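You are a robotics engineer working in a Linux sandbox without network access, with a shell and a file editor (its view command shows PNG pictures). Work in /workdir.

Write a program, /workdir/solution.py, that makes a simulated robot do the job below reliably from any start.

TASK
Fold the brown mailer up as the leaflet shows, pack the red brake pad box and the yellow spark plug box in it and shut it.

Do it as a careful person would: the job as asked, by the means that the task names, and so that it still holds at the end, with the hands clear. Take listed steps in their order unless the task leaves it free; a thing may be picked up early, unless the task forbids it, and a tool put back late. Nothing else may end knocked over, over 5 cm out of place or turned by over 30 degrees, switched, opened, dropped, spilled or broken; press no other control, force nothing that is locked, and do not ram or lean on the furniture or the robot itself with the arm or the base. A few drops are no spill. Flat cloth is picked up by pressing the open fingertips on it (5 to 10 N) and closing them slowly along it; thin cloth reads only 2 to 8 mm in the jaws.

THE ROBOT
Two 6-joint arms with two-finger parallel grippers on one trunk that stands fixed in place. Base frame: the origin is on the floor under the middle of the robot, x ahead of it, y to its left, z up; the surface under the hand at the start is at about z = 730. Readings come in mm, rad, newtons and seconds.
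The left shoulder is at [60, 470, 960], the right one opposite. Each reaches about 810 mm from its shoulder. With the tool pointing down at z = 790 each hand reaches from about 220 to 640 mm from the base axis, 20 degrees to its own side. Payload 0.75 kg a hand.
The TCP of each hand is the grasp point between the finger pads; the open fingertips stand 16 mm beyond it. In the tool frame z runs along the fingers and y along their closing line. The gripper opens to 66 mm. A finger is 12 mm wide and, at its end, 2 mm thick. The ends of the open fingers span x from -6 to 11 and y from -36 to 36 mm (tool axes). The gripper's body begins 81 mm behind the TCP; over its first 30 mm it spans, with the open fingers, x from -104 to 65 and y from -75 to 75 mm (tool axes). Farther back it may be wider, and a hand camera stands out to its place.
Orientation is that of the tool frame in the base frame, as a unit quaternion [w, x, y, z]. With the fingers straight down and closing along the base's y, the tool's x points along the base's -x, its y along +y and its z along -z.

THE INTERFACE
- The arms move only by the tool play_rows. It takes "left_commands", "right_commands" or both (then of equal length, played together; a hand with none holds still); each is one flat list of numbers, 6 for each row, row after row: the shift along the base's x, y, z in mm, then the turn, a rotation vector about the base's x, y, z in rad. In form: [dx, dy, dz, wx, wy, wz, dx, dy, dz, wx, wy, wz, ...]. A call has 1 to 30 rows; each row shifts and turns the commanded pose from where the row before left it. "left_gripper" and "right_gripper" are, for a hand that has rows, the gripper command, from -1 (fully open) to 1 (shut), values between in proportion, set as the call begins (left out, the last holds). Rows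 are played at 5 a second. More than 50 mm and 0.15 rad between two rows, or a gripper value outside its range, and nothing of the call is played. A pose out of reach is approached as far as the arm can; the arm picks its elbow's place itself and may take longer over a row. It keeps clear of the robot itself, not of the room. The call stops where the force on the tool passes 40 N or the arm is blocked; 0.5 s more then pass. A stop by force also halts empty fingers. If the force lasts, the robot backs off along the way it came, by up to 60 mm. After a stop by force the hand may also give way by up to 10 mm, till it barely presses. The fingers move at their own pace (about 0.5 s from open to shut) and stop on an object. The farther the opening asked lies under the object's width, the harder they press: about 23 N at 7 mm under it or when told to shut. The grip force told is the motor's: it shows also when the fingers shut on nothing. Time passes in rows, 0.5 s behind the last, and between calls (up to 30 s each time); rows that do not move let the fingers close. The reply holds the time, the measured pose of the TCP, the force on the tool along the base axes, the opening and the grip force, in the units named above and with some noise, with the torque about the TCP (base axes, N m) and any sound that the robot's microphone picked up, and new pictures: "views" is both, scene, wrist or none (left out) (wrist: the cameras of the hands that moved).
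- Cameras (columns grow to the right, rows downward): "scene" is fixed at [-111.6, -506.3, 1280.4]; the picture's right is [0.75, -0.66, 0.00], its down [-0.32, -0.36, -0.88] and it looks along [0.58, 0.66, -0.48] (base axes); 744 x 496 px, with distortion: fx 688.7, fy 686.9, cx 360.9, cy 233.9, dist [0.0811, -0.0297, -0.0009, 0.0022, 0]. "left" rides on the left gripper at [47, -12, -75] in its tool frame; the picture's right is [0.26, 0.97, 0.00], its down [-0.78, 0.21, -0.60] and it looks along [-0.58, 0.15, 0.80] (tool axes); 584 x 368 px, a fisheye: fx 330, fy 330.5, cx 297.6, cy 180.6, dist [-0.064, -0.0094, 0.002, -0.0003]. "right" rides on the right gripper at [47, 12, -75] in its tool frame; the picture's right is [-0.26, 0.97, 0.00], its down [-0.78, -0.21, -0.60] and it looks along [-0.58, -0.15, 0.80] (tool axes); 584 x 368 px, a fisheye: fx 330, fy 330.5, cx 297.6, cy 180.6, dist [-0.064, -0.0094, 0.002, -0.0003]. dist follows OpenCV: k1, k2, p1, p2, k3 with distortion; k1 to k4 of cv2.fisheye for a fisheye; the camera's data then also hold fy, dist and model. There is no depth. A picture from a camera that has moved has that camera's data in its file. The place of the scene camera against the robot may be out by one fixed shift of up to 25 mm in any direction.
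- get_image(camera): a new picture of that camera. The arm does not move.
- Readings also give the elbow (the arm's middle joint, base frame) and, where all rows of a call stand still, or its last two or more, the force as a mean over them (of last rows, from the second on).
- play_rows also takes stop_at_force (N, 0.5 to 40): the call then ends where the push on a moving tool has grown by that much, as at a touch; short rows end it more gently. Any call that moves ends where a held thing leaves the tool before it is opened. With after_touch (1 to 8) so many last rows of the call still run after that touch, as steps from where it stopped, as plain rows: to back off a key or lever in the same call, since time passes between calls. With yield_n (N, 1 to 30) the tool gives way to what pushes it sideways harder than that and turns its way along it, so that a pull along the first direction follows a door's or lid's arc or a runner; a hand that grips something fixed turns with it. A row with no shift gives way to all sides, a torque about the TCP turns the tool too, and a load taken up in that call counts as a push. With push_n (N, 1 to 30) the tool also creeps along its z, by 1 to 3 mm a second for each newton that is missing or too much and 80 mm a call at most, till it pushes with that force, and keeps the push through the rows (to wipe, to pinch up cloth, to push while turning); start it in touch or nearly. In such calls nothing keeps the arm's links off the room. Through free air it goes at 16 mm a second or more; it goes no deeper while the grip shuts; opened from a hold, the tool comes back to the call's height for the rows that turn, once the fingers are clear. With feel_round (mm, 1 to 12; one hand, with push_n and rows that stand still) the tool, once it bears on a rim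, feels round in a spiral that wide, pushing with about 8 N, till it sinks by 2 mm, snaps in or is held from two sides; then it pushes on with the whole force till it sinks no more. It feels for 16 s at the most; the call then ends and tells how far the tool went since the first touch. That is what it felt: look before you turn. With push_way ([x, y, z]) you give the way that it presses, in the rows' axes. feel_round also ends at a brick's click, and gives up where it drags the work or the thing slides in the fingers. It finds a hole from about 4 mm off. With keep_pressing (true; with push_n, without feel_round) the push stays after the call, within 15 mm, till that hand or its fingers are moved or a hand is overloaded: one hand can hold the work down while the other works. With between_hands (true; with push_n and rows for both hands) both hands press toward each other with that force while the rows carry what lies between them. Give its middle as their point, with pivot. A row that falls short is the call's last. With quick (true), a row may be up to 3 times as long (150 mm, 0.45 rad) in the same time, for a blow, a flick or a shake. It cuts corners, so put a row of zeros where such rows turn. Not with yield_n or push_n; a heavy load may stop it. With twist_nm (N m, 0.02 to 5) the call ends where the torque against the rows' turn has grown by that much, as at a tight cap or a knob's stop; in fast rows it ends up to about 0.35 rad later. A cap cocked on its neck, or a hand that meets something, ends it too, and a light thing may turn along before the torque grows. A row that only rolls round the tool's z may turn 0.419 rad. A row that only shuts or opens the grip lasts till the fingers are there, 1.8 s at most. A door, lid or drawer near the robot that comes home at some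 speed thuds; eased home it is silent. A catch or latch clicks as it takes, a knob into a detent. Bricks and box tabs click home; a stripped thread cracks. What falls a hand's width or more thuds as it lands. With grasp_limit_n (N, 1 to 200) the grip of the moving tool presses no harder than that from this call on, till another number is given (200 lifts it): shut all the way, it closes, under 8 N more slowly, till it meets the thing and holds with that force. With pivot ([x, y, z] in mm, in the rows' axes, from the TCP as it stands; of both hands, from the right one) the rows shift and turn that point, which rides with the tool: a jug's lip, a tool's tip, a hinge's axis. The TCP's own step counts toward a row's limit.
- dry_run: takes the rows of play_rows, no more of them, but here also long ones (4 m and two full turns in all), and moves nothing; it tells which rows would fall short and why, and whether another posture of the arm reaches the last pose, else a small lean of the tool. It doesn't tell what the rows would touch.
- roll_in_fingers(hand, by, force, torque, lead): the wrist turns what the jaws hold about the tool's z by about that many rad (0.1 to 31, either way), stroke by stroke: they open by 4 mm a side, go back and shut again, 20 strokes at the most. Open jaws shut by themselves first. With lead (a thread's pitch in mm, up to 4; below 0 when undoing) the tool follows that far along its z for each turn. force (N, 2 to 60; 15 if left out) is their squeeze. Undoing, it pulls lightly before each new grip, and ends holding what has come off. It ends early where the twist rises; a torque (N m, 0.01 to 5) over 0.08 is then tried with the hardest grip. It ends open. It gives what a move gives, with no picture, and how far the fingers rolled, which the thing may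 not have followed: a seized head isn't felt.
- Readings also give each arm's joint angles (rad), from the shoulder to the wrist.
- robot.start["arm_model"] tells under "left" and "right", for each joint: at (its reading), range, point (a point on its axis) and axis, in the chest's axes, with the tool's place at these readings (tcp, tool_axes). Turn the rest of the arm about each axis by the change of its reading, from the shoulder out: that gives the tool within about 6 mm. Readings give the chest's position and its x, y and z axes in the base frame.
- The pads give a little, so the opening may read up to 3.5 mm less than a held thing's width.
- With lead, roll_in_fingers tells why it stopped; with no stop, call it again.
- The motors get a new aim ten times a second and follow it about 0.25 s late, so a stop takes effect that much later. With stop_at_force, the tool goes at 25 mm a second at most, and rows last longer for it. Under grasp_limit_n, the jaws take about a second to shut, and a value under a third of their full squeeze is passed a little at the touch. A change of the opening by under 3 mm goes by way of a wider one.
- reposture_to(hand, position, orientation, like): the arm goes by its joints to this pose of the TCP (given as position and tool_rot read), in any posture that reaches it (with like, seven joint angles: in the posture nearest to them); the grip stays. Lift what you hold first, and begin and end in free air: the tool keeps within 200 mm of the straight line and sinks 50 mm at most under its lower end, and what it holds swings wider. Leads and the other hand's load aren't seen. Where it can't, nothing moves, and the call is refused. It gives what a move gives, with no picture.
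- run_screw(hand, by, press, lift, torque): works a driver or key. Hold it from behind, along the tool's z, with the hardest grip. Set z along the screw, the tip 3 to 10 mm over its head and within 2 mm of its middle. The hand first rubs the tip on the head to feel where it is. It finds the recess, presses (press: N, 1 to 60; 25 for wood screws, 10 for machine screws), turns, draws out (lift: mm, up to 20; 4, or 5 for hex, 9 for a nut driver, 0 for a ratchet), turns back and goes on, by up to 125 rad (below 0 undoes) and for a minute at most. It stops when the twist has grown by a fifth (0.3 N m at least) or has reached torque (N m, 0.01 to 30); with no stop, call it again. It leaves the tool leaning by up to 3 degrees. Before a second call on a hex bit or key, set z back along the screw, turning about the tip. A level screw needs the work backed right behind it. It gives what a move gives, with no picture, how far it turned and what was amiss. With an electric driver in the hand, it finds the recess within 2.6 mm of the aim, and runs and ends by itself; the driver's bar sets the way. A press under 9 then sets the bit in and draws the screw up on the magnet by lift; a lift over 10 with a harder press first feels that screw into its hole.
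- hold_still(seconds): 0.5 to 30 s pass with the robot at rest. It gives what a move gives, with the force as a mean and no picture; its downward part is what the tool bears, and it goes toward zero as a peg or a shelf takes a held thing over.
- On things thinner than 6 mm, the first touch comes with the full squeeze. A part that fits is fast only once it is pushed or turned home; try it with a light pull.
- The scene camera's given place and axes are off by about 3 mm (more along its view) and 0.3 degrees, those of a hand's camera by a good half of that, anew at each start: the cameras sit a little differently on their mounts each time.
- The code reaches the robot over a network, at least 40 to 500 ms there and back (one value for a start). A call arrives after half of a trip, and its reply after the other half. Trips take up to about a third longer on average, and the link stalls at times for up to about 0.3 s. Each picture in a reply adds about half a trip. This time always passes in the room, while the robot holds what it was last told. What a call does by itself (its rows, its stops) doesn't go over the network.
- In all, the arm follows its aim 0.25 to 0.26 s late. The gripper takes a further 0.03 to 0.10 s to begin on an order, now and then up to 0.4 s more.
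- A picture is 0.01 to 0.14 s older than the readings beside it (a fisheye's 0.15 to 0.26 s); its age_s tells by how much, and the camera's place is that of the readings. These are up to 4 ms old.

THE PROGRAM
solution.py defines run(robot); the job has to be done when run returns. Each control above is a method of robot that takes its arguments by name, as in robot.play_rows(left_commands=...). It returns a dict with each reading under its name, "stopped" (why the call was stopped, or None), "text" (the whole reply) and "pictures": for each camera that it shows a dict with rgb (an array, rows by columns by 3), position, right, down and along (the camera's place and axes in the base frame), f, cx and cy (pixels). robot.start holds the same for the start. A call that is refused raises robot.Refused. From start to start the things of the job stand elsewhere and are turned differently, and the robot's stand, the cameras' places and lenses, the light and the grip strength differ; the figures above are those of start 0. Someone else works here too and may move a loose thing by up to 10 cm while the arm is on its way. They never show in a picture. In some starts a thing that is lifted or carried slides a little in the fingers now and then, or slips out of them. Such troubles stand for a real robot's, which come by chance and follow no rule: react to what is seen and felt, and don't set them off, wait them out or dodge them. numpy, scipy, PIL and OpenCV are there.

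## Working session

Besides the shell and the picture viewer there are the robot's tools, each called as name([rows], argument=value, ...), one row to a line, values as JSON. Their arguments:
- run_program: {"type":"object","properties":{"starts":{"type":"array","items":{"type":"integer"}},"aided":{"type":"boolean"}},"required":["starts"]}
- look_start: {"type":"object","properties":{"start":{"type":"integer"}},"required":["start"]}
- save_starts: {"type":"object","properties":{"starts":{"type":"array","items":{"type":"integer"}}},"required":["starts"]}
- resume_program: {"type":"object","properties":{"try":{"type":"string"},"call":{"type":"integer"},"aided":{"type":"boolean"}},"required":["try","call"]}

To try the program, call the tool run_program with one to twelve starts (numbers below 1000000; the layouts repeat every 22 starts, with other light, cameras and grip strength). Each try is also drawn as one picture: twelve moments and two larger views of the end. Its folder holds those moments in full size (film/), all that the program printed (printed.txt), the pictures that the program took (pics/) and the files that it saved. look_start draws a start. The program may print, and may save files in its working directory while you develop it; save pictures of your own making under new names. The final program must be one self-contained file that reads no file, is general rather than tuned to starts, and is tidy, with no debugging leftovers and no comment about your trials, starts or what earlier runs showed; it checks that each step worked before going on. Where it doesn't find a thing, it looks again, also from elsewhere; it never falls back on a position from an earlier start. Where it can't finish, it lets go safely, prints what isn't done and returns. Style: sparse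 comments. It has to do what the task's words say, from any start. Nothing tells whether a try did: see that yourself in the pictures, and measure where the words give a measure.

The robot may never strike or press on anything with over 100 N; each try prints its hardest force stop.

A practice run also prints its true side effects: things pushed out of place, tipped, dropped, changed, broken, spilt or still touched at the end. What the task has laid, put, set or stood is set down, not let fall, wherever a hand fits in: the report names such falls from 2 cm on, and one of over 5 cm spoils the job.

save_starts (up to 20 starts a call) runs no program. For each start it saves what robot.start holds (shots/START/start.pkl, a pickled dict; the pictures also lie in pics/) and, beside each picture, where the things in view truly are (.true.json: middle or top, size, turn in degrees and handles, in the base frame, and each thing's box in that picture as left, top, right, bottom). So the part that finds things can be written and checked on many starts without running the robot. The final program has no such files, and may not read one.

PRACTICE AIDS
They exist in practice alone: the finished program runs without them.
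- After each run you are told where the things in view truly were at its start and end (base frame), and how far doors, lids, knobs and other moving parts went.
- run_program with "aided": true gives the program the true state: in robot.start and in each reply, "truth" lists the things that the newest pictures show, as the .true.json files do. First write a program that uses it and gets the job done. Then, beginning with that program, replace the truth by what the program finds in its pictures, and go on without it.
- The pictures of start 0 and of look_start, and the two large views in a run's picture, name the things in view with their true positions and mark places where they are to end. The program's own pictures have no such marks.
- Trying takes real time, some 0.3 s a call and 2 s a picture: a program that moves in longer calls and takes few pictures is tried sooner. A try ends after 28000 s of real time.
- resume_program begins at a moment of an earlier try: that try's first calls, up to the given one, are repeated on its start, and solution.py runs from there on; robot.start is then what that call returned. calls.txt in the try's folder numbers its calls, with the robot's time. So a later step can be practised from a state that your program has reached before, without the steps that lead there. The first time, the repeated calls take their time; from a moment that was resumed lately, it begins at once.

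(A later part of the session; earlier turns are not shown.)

View /workdir/tmp/a.png

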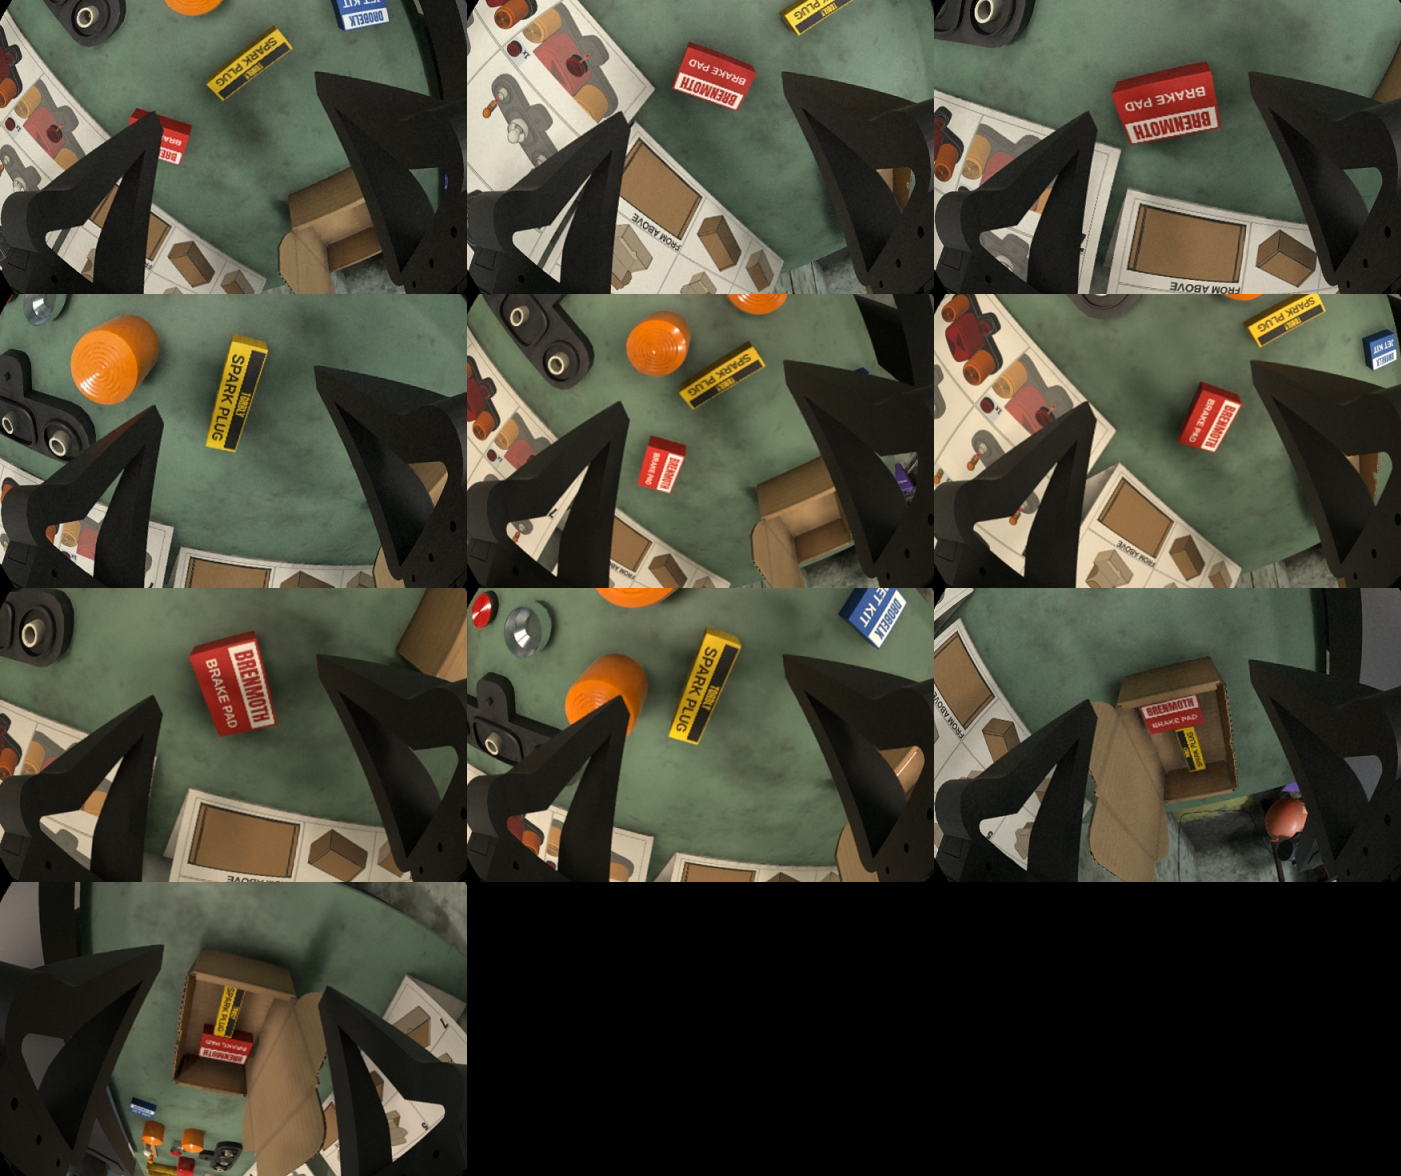

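```bash
cd /workdir && ls && wc -l src/*.py && cat mk.sh
```

```text
dev.py
lg.sh
mk.sh
mont.py
pics
runs
shots
solution.py
src
start0
tmp
  140 src/base.py
  103 src/debug.py
   29 src/exp.py
   32 src/exp_cal.py
   43 src/mailer.py
  162 src/rig.py
   33 src/rig0.py
   75 src/rig1.py
  423 src/steps.py
  165 src/steps_crack.py
  208 src/vision.py
 1413 total
cd /workdir; cat src/base.py src/rig.py src/mailer.py src/vision.py src/debug.py src/steps.py src/exp.py > solution.py
```

```bash
cd /workdir && cat src/base.py src/rig.py
```

```text
import re
from collections import namedtuple
from itertools import product

import cv2
import numpy as np
from scipy.ndimage import map_coordinates
from scipy.optimize import least_squares
from scipy.spatial.transform import Rotation as Rot

HANDS = ('left', 'right')
SIGN = {'left': 1, 'right': -1}
EX, EY, EZ = np.eye(3)


def vec(*a):
    return np.array(a, float)


def unit(v):
    return np.asarray(v, float) / np.linalg.norm(v)


def rot(v):
    return Rot.from_rotvec(v).as_matrix()


def rotvec(R):
    return Rot.from_matrix(R).as_rotvec()


def pose(R, p):
    T = np.eye(4)
    T[:3, :3], T[:3, 3] = R, p
    return T


def inv(T):
    return pose(T[:3, :3].T, -T[:3, :3].T @ T[:3, 3])


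def apply(T, P):
    return np.asarray(P, float) @ T[:3, :3].T + T[:3, 3]


def axes(z, x):
    """Tool orientation with the fingers along z and the camera side nearest to x."""
    z = unit(z)
    x = unit(x - np.dot(x, z) * z)
    return np.stack([x, np.cross(z, x), z], 1)


def blend(A, B, t):
    return pose(rot(t * rotvec(B[:3, :3] @ A[:3, :3].T)) @ A[:3, :3], A[:3, 3] + t * (B[:3, 3] - A[:3, 3]))


def read_pose(reply, hand):
    w, x, y, z = reply[hand + '_tool_rot']
    return pose(Rot.from_quat([x, y, z, w]).as_matrix(), reply[hand + '_position'])


UPPER, FORE, TOOL, BEND = 305.9, 300.0, 199.7, 0.1974
LIMITS = vec((-3.05, 3.05), (-1.81, 1.22), (0.035, 3.1), (-3.05, 3.05), (-1.83, 2.19), (-3.05, 3.05))


def shoulder(hand):
    return vec(60, 470 * SIGN[hand], 960)


def joints_for(hand, T):
    """Joint angles for a tool pose and the reach that is left over (mm)."""
    s = SIGN[hand]
    w = T[:3, 3] - TOOL * T[:3, 2] - shoulder(hand)
    az, r, d = np.arctan2(w[1], w[0]), np.hypot(w[0], w[1]), np.linalg.norm(w)
    spare = UPPER + FORE - d
    d = min(d, UPPER + FORE - 1e-3)
    up = np.arctan2(r, w[2]) - np.arccos(np.clip((UPPER ** 2 + d * d - FORE ** 2) / (2 * UPPER * d), -1, 1))
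    fore = np.arctan2(r - UPPER * np.sin(up), w[2] - UPPER * np.cos(up)) % (2 * np.pi)
    L = (rot(az * EZ) @ rot(fore * EY)).T @ T[:3, :3]
    a, b, c = Rot.from_matrix(L).as_euler('ZYZ')
    return vec(-s * az, up - BEND, fore - up + BEND, -s * a, b, -s * c), spare


def pose_for(hand, q):
    s = SIGN[hand]
    Rz, up, fore = rot(-s * q[0] * EZ), q[1] + BEND, q[1] + q[2]
    wrist = shoulder(hand) + Rz @ vec(UPPER * np.sin(up) + FORE * np.sin(fore), 0, UPPER * np.cos(up) + FORE * np.cos(fore))
    R = Rz @ Rot.from_euler('YZY', (fore, -s * q[3], q[4])).as_matrix() @ rot(-s * q[5] * EZ)
    return pose(R, wrist + TOOL * R[:, 2])


def jacobian(hand, q, point):
    """How a point that rides with the tool moves with each joint (mm per rad)."""
    s = SIGN[hand]
    Rz, root = rot(-s * q[0] * EZ), shoulder(hand)
    elbow = root + UPPER * Rz @ rot((q[1] + BEND) * EY) @ EZ
    fore = Rz @ rot((q[1] + q[2]) * EY) @ EZ
    wrist, bend = elbow + FORE * fore, rot(-s * q[3] * fore) @ Rz @ EY
    ways = (-s * EZ, Rz @ EY, Rz @ EY, -s * fore, bend, -s * rot(q[4] * bend) @ fore)
    return np.cross(ways, point - np.array([root, root, elbow, wrist, wrist, wrist])).T


def twist(x):
    """A small pose from a shift (mm) and a turn (in mm at a 200 mm lever)."""
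    return pose(rot(np.asarray(x[3:6]) / 200), x[:3])


def planar(x):
    """A shift (mm) and a turn (degrees) on the table."""
    return pose(rot(np.radians(x[2]) * EZ), (x[0], x[1], 0))


def untwist(T):
    return np.r_[T[:3, 3], 200 * rotvec(T[:3, :3])]


class ArmModel:
    """Maps the pose that an arm reads to where its tool truly is: joint offsets, stand and camera mount."""
    PRIOR = np.r_[[6] * 6, 3, 3, 3, 1.5, 1.5, 1.5, 2, 2, 2, 0.7, 0.7, 0.7]
    CENTRE = pose(np.eye(3), (330, 0, 780))

    def __init__(self, hand):
        self.hand, self.x = hand, np.zeros(18)

    def stand(self, x):
        return self.CENTRE @ twist(x[6:12]) @ inv(self.CENTRE)

    def true(self, T, x=None):
        x = self.x if x is None else x
        q = joints_for(self.hand, T)[0]
        return self.stand(x) @ pose_for(self.hand, q + x[:6] / 200) @ inv(pose_for(self.hand, q)) @ T

    def read(self, T):
        T = inv(self.stand(self.x)) @ T
        q = joints_for(self.hand, T)[0]
        return pose_for(self.hand, q - self.x[:6] / 200) @ inv(pose_for(self.hand, q)) @ T

    def camera(self, T, C, x=None):
        x = self.x if x is None else x
        return self.true(T, x) @ inv(T) @ C @ twist(x[12:])


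TIP = pose(np.eye(3), (2.5, 0, 16))
PLAY = vec(2.8, 11.5, 6.5, 3.2, 3.1, 3.3) / 1000
GIVE = vec(0, 3.3, 1.0, 0, 10, 0) / 1000
STIFF = vec(43, 265, 227, 10, 37, 10.4) * 1000


def sag(hand, q):
    """How far gravity pulls each joint from its aim."""
    elbow = UPPER * np.sin(q[1] + BEND)
    fore = FORE * np.sin(q[1] + q[2])
    out = 80 * (np.sin(q[1] + q[2]) * np.cos(q[4]) + np.cos(q[1] + q[2]) * np.sin(q[4]) * np.cos(q[3]))
    wrist = 80 * (np.cos(q[1] + q[2]) * np.sin(q[4]) + np.sin(q[1] + q[2]) * np.cos(q[4]) * np.cos(q[3]))
    return GIVE * 9.81e-3 * vec(0, 2.1 * elbow + 1.3 * fore + 0.9 * out, 1.3 * fore + 0.9 * out, 0, 0.9 * wrist, 0)


class Hand:
    """One arm. Poses are those of the point midway between the fingertips, as it truly stands."""

    def __init__(self, name, reply):
        self.name, self.sign, self.model = name, SIGN[name], ArmModel(name)
        self.slack, self.grip, self.green = np.zeros(6), -1.0, (-0.18, -0.2, 90)
        self.take(reply)
        self.cmd = self.drive(self.reading)
        self.aim, self.goal = self.now, self.reading

    def take(self, reply):
        self.reading = read_pose(reply, self.name)
        self.opening = reply[self.name + '_opening']
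        self.force = vec(*reply[self.name + '_contact_force'])

    @property
    def now(self):
        return self.model.true(self.reading) @ TIP

    def drive(self, T):
        q = joints_for(self.name, T)[0]
        return pose_for(self.name, q + PLAY * self.slack - sag(self.name, q)) @ inv(pose_for(self.name, q)) @ T

    def row(self, G):
        T = self.model.read(G @ inv(TIP))
        step = joints_for(self.name, T)[0] - joints_for(self.name, self.goal)[0]
        self.slack = np.clip(self.slack + step / 0.0012, -1, 1)
        A, B = self.cmd, self.drive(T)
        self.cmd = line(A, B, 49, 0.148)[0]
        self.aim, self.goal = G, T
        return np.r_[self.cmd[:3, 3] - A[:3, 3], rotvec(self.cmd[:3, :3] @ A[:3, :3].T)]

    def pressing(self, G, force):
        """The aim that makes the soft joints press with this force when the tips stand at G."""
        q = joints_for(self.name, self.model.read(G @ inv(TIP)))[0]
        T = pose_for(self.name, q)
        give = jacobian(self.name, q, (T @ TIP)[:3, 3]).T @ force / STIFF
        return G @ inv(T @ TIP) @ pose_for(self.name, q + give) @ TIP

    def trim(self):
        """In free air, what is left between aim and reading is an error in the tracked command."""
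        self.cmd = self.drive(self.reading)
        self.goal = self.reading

    def settle(self):
        self.slack[:] = 0
        self.trim()
        self.aim = self.now


def line(A, B, step=30, turn=0.11):
    n = max(np.linalg.norm(B[:3, 3] - A[:3, 3]) / step, np.linalg.norm(rotvec(B[:3, :3] @ A[:3, :3].T)) / turn)
    n = max(1, int(np.ceil(n - 1e-6)))
    return [blend(A, B, (i + 1) / n) for i in range(n)]


def swing(hand, A, B, step=40, turn=0.13):
    """A straight path on which the tool turns the way that its wrist can follow."""
    a, b = (joints_for(hand.name, T @ inv(TIP))[0] for T in (A, B))
    at = lambda t: pose(pose_for(hand.name, a + t * (b - a))[:3, :3], A[:3, 3] + t * (B[:3, 3] - A[:3, 3]))
    rough = [at(t)[:3, :3] for t in np.linspace(0, 1, 7)]
    n = 1 + int(max(np.linalg.norm(B[:3, 3] - A[:3, 3]) / step, *(6 * np.linalg.norm(rotvec(Q @ P.T)) / turn for P, Q in zip(rough, rough[1:]))))
    return [at(i / n) for i in range(1, n)] + [B]


def swings(hand, points):
    return [T for A, B in zip([hand.aim, *points], points) for T in swing(hand, A, B)]


# The gripper as boxes round the fingertips' frame: tips, fingers, rail, the two cameras, motor.
BODY = vec(((-14, -42, -45), (14, 42, 0)), ((-32, -56, -91), (23, 56, -45)), ((-41, -75, -121), (26, 75, -91)),
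           ((25, -29, -116), (63, 29, -88)), ((-123, -23, -156), (-32, 23, -111)), ((-35, -36, -250), (30, 36, -121)))
CORNERS = np.array([corner for box in BODY for corner in product(*box.T)])


def crowding(hand, path, obstacles):
    """How far a path falls short of room toward obstacle points, the robot's base, the leaflet and the arm's limits."""
    short = 0
    for T in path:
        q, spare = joints_for(hand.name, T @ inv(TIP))
        P, (x, _, z) = apply(inv(T), obstacles)[:, None], apply(T, CORNERS).T
        gap = np.linalg.norm(np.maximum(0, np.maximum(BODY[:, 0] - P, P - BODY[:, 1])), axis=2).min()
        rooms = vec(gap, spare - 15, np.maximum(x - 179, z - 838).min(), (435 + z / 4 - x).min(), 100 * np.minimum(q - LIMITS[:, 0], LIMITS[:, 1] - q).min(), 60 * q[4])
        short += (np.maximum(0, 18 - rooms) ** 2).sum()
    return short


def through(A, points, step=30, turn=0.11):
    path = []
    for B in points:
        path += line(A, B, step, turn)
        A = B
    return path


def moved(T, d):
    return pose(T[:3, :3], T[:3, 3] + d)


class Trouble(Exception):
    pass


class Rig:
    def __init__(self, robot):
        self.robot, self.reply = robot, robot.start
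        self.left, self.right = self.hands = [Hand(h, robot.start) for h in HANDS]

    def play(self, paths, grips=None, free=(), still=0, views='none', **options):
        """Plays the paths together. Hands named in free end clear of everything."""
        n = max(len(p) for p in paths.values()) + still
        rest = {hand: path + path[-1:] * (n - len(path)) for hand, path in paths.items()}
        for hand, grip in (grips or {}).items():
            hand.grip = grip
        while n:
            args = {}
            for hand, path in rest.items():
                args[hand.name + '_commands'] = [float(x) for G in path[:30] for x in hand.row(G)]
                args[hand.name + '_gripper'] = float(hand.grip)
            self.take(self.robot.play_rows(**args, views=views if n <= 30 else 'none', **options))
            stop, played = self.reply['stopped'] or '', min(n, 30)
            if stop or any('out of reach' in key for key in self.reply):
                rest = {hand: rest.get(hand, [hand.aim] * n) for hand in self.hands}
                for hand in self.hands if stop else paths:
                    hand.settle()
                if 'left the tool' not in stop:
                    self.noted(paths)
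                    raise Trouble(stop or 'out of reach')
                played = min(n - 1, int(re.search(r'\d+', stop).group()))
            self.noted(paths)
            n -= played
            rest = {hand: path[played:] for hand, path in rest.items()}
        for hand in free:
            hand.trim()

    def take(self, reply):
        self.reply = reply
        for hand in self.hands:
            hand.take(reply)

    def noted(self, paths):
        pass

    def go(self, hand, *points, step=30, turn=0.11, grip=None, free=False, **options):
        return self.play({hand: through(hand.aim, points, step, turn)}, None if grip is None else {hand: grip}, [hand] * free, **options)
```

```bash
cd /workdir && cat src/mailer.py src/vision.py
```

```text
TABLE, CARD = 730, 3.0
WALL_U, EAR_V, SIDE_V, TOP_V, INNER_V, LID_U, WING_V, TUCK_U = 51.5, 90, 93.4, 151.5, 158, 109.5, 81.3, 209.1


def mirrored(half):
    return half + [(u, -v) for u, v in half[::-1]]


def make_panels():
    """name: (parent, point on the crease, way from the crease across the panel, outline in the flat blank)."""
    ear = [(54, 90), (54, 133), (58, 137), (92, 137), (107, 111), (107.5, 90)]
    panels = {
        'floor': (None, None, None, mirrored([(-WALL_U, SIDE_V), (WALL_U, SIDE_V)])),
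        'front': ('floor', (-WALL_U, 0), (-1, 0), mirrored([(-100, 3), (-103, 8), (-LID_U, 10), (-LID_U, EAR_V), (-WALL_U, EAR_V)])),
        'back': ('floor', (WALL_U, 0), (1, 0), mirrored([(WALL_U, EAR_V), (LID_U, EAR_V)])),
        'lid': ('back', (LID_U, 0), (1, 0), mirrored([(LID_U, 82.5), (TUCK_U, 82.5)])),
        'tuck': ('lid', (TUCK_U, 0), (1, 0), mirrored([(TUCK_U, 77.5), (244, 77.5), (253, 75), (259.5, 68.5), (262, 59.5)]))}
    for side, s in SIGN.items():
        for name, parent, v, outline in (
                ('front ear', 'front', EAR_V, [(-u, v) for u, v in ear[::-1]]),
                ('back ear', 'back', EAR_V, ear),
                ('outer', 'floor', SIDE_V, [(-52, SIDE_V), (-52, TOP_V), (52, TOP_V), (52, SIDE_V)]),
                ('top', side + ' outer', TOP_V, [(-49, TOP_V), (-48.5, INNER_V), (48.5, INNER_V), (49, TOP_V)]),
                ('inner', side + ' top', INNER_V, [(-48.5, INNER_V), (-46, 214.5), (-9, 214.5), (-8, 217.5), (8, 217.5), (9, 214.5), (46, 214.5), (48.5, INNER_V)]),
                ('wing', 'lid', WING_V, [(112, WING_V), (112, 88), (116, 99), (124, 110), (138, 122), (155, 131.5), (185.5, 131.5), (203.4, WING_V)])):
            panels[side + ' ' + name] = (parent, (0, s * v), (0, s), [(a, s * b) for a, b in outline[::s]])
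    return panels


PANELS = make_panels()
CREASES = list(PANELS)[1:]


def panel_poses(angles):
    """Takes points of the flat blank to the floor's frame, for crease angles in degrees."""
    poses = {'floor': np.eye(4)}
    for name in CREASES:
        parent, point, way, _ = PANELS[name]
        R, p = rot(np.radians(angles.get(name, 0)) * vec(way[1], -way[0], 0)), vec(*point, CARD / 2)
        poses[name] = poses[parent] @ pose(R, p - R @ p)
    return poses


def rim_of(name, step=6):
    """Points along a panel's outline with the way along it and the way out of it."""
    corners = vec(*PANELS[name][3])
    turn = np.sign(cv2.contourArea(corners.astype(np.float32), True))
    rim = []
    for a, b in zip(corners, np.roll(corners, -1, 0)):
        length = np.linalg.norm(b - a)
        n, way = int(length / step), (b - a) / length
        rim += [(*(a + way * length * (i + 0.5) / n), *way, turn * way[1], -turn * way[0]) for i in range(n) if length > 8]
    return np.array(rim).reshape(-1, 3, 2)


def contour_of(name, step=25):
    corners = vec(*PANELS[name][3])
    return np.vstack([np.linspace(a, b, int(np.linalg.norm(b - a) / step) + 1, endpoint=False) for a, b in zip(corners, np.roll(corners, -1, 0))])


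def raised(P, z):
    return np.c_[P, np.full(len(P), z)]


RIM = np.vstack([rim_of(name) for name in PANELS])
RIM_PANEL = np.concatenate([[i] * len(rim_of(name)) for i, name in enumerate(PANELS)])
CONTOURS = [(name, raised(contour_of(name), z)) for name in PANELS for z in (0, CARD / 2, CARD)]


def placed(M, angles, points, panels):
    T = (M @ np.array(list(panel_poses(angles).values())))[panels]
    return np.einsum('nij,nj->ni', T[:, :3, :3], points) + T[:, :3, 3]


def contours(angles, every=1):
    poses = panel_poses(angles)
    return [apply(poses[name], P) for name, P in CONTOURS[every // 2::every]]


def sample(image, points):
    return map_coordinates(image, [points[..., 1], points[..., 0]], order=1)


class Shot:
    """A picture from a hand's camera, sorted into table, card and the rest by colour relative to the table's."""

    def __init__(self, hand, picture):
        self.hand, self.reading, self.lens = hand, hand.reading, picture
        u, _, vt = np.linalg.svd(np.transpose([picture[k] for k in ('right', 'down', 'along')]))
        self.given = pose(u @ vt, picture['position'])
        self.camera = hand.model.camera(self.reading, self.given)
        rgb = cv2.GaussianBlur(picture['rgb'].astype(np.float32), (0, 0), 0.8) + 4
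        a, b, self.light = np.log(rgb[..., 0] / rgb[..., 1]), np.log(rgb[..., 2] / rgb[..., 1]), rgb.mean(2)
        counts, aa, bb = np.histogram2d(a[self.light > 55], b[self.light > 55], (22, 34), ((-0.31, -0.09), (-0.4, -0.06)))
        i, j = np.unravel_index(cv2.GaussianBlur(counts, (0, 0), 2).argmax(), counts.shape)
        near = (np.hypot(a - aa[i], b - bb[j]) < 0.05) & (self.light > 55)
        if near.sum() > 5000:
            hand.green = [np.median(x[near]) for x in (a, b, self.light)]
        a, b = self.a, self.b = a - hand.green[0], b - hand.green[1]
        self.lit = self.light > 0.42 * hand.green[2]
        self.table = self.lit & (a < 0.09) & (abs(b - 0.25 * a) < 0.085)
        self.card = (self.light > 0.25 * hand.green[2]) & (a > 0.26) & (a < 0.72) & (b < 0.04 - 0.3 * a) & (b > 0.08 - 1.15 * a)
        self.clear = ~self.card & (self.table | (self.light > 0.65 * hand.green[2]) & (a < 0.26))
        self.evidence = cv2.GaussianBlur(self.card.astype(np.float32) - self.clear, (0, 0), 0.8)
        self.coarse = cv2.resize(self.evidence, None, fx=0.25, fy=0.25, interpolation=cv2.INTER_AREA)
        self.warmth = rgb[..., 0] - (rgb[..., 1] + rgb[..., 2]) / 2

    def project(self, P, camera=None):
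        Q, lens = apply(inv(self.camera if camera is None else camera), P), self.lens
        r = np.hypot(Q[..., 0], Q[..., 1]) + 1e-9
        angle = np.minimum(np.arctan2(r, Q[..., 2]), 1.7)
        scale = angle * np.polyval([*lens['dist'][3::-1], 1], angle ** 2) / r
        return Q[..., :2] * scale[..., None] * (lens['f'], lens['fy']) + (lens['cx'], lens['cy'])

    def cover(self, M, outlines, shrink=1):
        mask = np.zeros(np.array(self.light.shape) // shrink, np.uint8)
        points = (self.project(np.vstack(outlines), inv(M) @ self.camera) + 0.5) / shrink - 0.5
        for P in np.split((16 * points).astype(np.int32), np.cumsum([len(P) for P in outlines])[:-1]):
            cv2.fillPoly(mask, [P], 1, shift=4)
        return mask

    def edges(self, M, angles, reach):
        """Pairs points on the mailer's outline with the nearest edge of card; also counts the points in view."""
        at = lambda P, z: self.project(placed(M, angles, raised(P, z), RIM_PANEL))
        middle = at(RIM[:, 0], CARD / 2)
        along, out, up = at(RIM[:, 0] + RIM[:, 1], CARD / 2) - middle, at(RIM[:, 0] + RIM[:, 2], CARD / 2) - middle, at(RIM[:, 0], CARD) - middle
        normal = along[:, ::-1] * (1, -1) / (np.linalg.norm(along, axis=1, keepdims=True) + 1e-9)
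        normal *= np.sign((normal * out).sum(1, keepdims=True))
        face = np.sign((normal * up).sum(1))
        start = middle + face[:, None] * up
        cover = self.cover(M, contours(angles)).astype(np.float32)
        free = np.flatnonzero((sample(cover, start + 2.5 * normal) + sample(cover, start + 6 * normal) < 0.3) & (np.linalg.norm(along, axis=1) > 0.25))
        steps = np.arange(-reach - 3, reach + 3.1, 0.5)
        line = start[free, None] + steps[:, None] * normal[free, None]
        evidence, warmth = sample(self.evidence, line), sample(self.warmth, line)
        drop = (warmth[:, 4:-8] - warmth[:, 8:-4]) * (np.minimum(evidence[:, :-12], -evidence[:, 12:]) > 0.3)
        weight = np.maximum(drop, 0) * np.exp(-(steps[6:-6] / (reach + 4)) ** 2)
        near = weight * (abs(steps[6:-6] - steps[6:-6][weight.argmax(1), None]) <= 1.5)
        found = near.max(1) > 2
        offset = (near ** 2 @ steps[6:-6])[found] / (near ** 2).sum(1)[found]
        seen = np.minimum(abs(evidence[:, len(steps) // 2 - 6]), abs(evidence[:, len(steps) // 2 + 6])) > 0.3
        k = free[found]
        return Edges(raised(RIM[k, 0], CARD / 2 * (1 + face[k])), RIM_PANEL[k], start[k] + offset[:, None] * normal[k], normal[k], RIM_PANEL[free[seen | found]])

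    def misses(self, edges, M, angles, camera=None):
        return ((self.project(placed(M, angles, edges.points, edges.panels), camera) - edges.pixels) * edges.normals).sum(1)


Edges = namedtuple('Edges', 'points panels pixels normals seen')


def settle(misses, x, spread, scale, rounds=4):
    """Robust least squares, with x drawn toward zero by its spread. Also gives the information matrix."""
    for _ in range(rounds):
        r = misses(x)
        J = np.transpose([(misses(x + 0.05 * e) - r) / 0.05 for e in np.eye(len(x))])
        w = 1 / (scale ** 2 + r ** 2)
        H = J.T @ (w[:, None] * J) + np.diag(1.0 / spread ** 2)
        x = x - np.linalg.solve(H, J.T @ (w * r) + x / spread ** 2)
    return x, H


def climb(score, x, steps, halvings=4):
    x, best = vec(*x), score(x)
    for size in 0.5 ** np.arange(halvings):
        while True:
            tries = [x + k * size * step for step in np.diag(steps) for k in (1, -1)]
            scores = [score(t) for t in tries]
            if max(scores) <= best:
                break
            best, x = max(scores), tries[int(np.argmax(scores))]
    return best, x


def overlap(shots, M, outlines):
    return sum(float((shot.cover(M, outlines, 4) * shot.coarse).sum()) for shot in shots)


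def search(shots, M, angles, span):
    """The place within span of M where the mailer's shape covers the most card and the least else."""
    outlines = contours(angles, 3)
    score = lambda x: overlap(shots, M @ planar(x), outlines)
    shifts = np.arange(-span, span + 1, 30)
    grid = sorted(product(shifts, shifts, np.arange(-span, span + 1, 40) / 3), key=score)
    return M @ planar(max((climb(score, x, (12, 12, 5)) for x in grid[-4:]), key=lambda c: c[0])[1])


def resect(shot, M):
    """Where the camera stands against the flat blank, with the information matrix; None if the outline doesn't match."""
    origin = inv(M) @ shot.camera
    x = np.zeros(6)
    for reach in (24, 14, 8, 4, 3):
        shot.camera = M @ origin @ twist(x)
        edges = shot.edges(M, {}, reach)
        if len(edges.points) < 50:
            return None
        x, H = settle(lambda x: shot.misses(edges, M, {}, M @ origin @ twist(x)), x, np.full(6, 30.0), max(0.6, reach / 6))
    if (abs(shot.misses(edges, M, {}, M @ origin @ twist(x))) < 1.2).sum() > 0.65 * len(edges.seen):
        return origin @ twist(x), H


def calibrate(sightings, M):
    """Fits the arm models to sightings (shot, camera against the blank, information); the blank may have been moved once."""
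    models = list(dict.fromkeys(shot.hand.model for shot, _, _ in sightings))
    roots = [np.linalg.cholesky(np.linalg.inv(np.linalg.inv(H) + 0.25 * np.eye(6))).T for _, _, H in sightings]
    spread = np.r_[[300] * 6, np.tile(ArmModel.PRIOR, len(models))]

    def misses(x, moved_at):
        errors = dict(zip(models, x[6:].reshape(-1, 18)))
        rows = [root @ untwist(inv(M @ planar(x[3 * (i < moved_at):]) @ camera) @ shot.hand.model.camera(shot.reading, shot.given, errors[shot.hand.model]))
                for i, ((shot, camera, _), root) in enumerate(zip(sightings, roots))]
        return np.r_[np.ravel(rows), x / spread]

    def fit(moved_at, x):
        return least_squares(misses, x, args=(moved_at,), loss='soft_l1', f_scale=2, x_scale=np.minimum(spread, 6), ftol=1e-3, max_nfev=15)
    best = fit(0, np.r_[np.zeros(6), np.ravel([model.x for model in models])])
    if best.cost > 6 * len(sightings):
        best = min([best] + [fit(i, np.r_[best.x[:3], best.x[:3], best.x[6:]]) for i in range(1, len(sightings))], key=lambda f: f.cost)
    for model, x in zip(models, best.x[6:].reshape(-1, 18)):
        model.x = x
    return M @ planar(best.x), best.cost / len(sightings)


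def table_edge(shots):
    """How far the table reaches to the left."""
    ys = np.arange(180, 420)
    grid, step = np.stack(np.meshgrid(np.arange(290, 560, 3), ys, [TABLE]), -1)[:, :, 0], 0
    for shot in shots:
        pixels = shot.project(grid)
        table, beyond = (sample(mask.astype(np.float32), pixels) for mask in (shot.table, ~shot.table & ~shot.card))
        step += (table[:-16] * table[5:-11] * beyond[11:-5] * beyond[16:]).sum(1)
    return ys[8 + np.convolve(step, np.hanning(9), 'same').argmax()]


def track(shots, M, expected, span):
    """The mailer's place and crease angles that fit the pictures, and the share of its outline that they explain."""
    M, angles = search(shots, M, expected, span), dict(expected)
    for name in CREASES:
        def score(a):
            return overlap(shots, M, contours({**angles, name: a}, 3)) - 0.8 * abs(a - expected[name])
        angles[name] = max([angles[name], *range(0, 101, 10)], key=score)
    M = search(shots, M, angles, 0)
    state = lambda x: (M @ planar(x), {name: angles[name] + d for name, d in zip(CREASES, x[3:])})
    x = np.zeros(3 + len(CREASES))
    for reach in (14, 9, 6, 4, 3):
        edges = [shot.edges(*state(x), reach) for shot in shots]
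        misses = lambda x: np.concatenate([shot.misses(e, *state(x)) for shot, e in zip(shots, edges)])
        x, _ = settle(misses, x, np.r_[20, 20, 10, [1.5] * len(CREASES)], max(0.8, reach / 5), 3)
    return (*state(x), (abs(misses(x)) < 2).sum() / (20 + sum(len(e.seen) for e in edges)))
```

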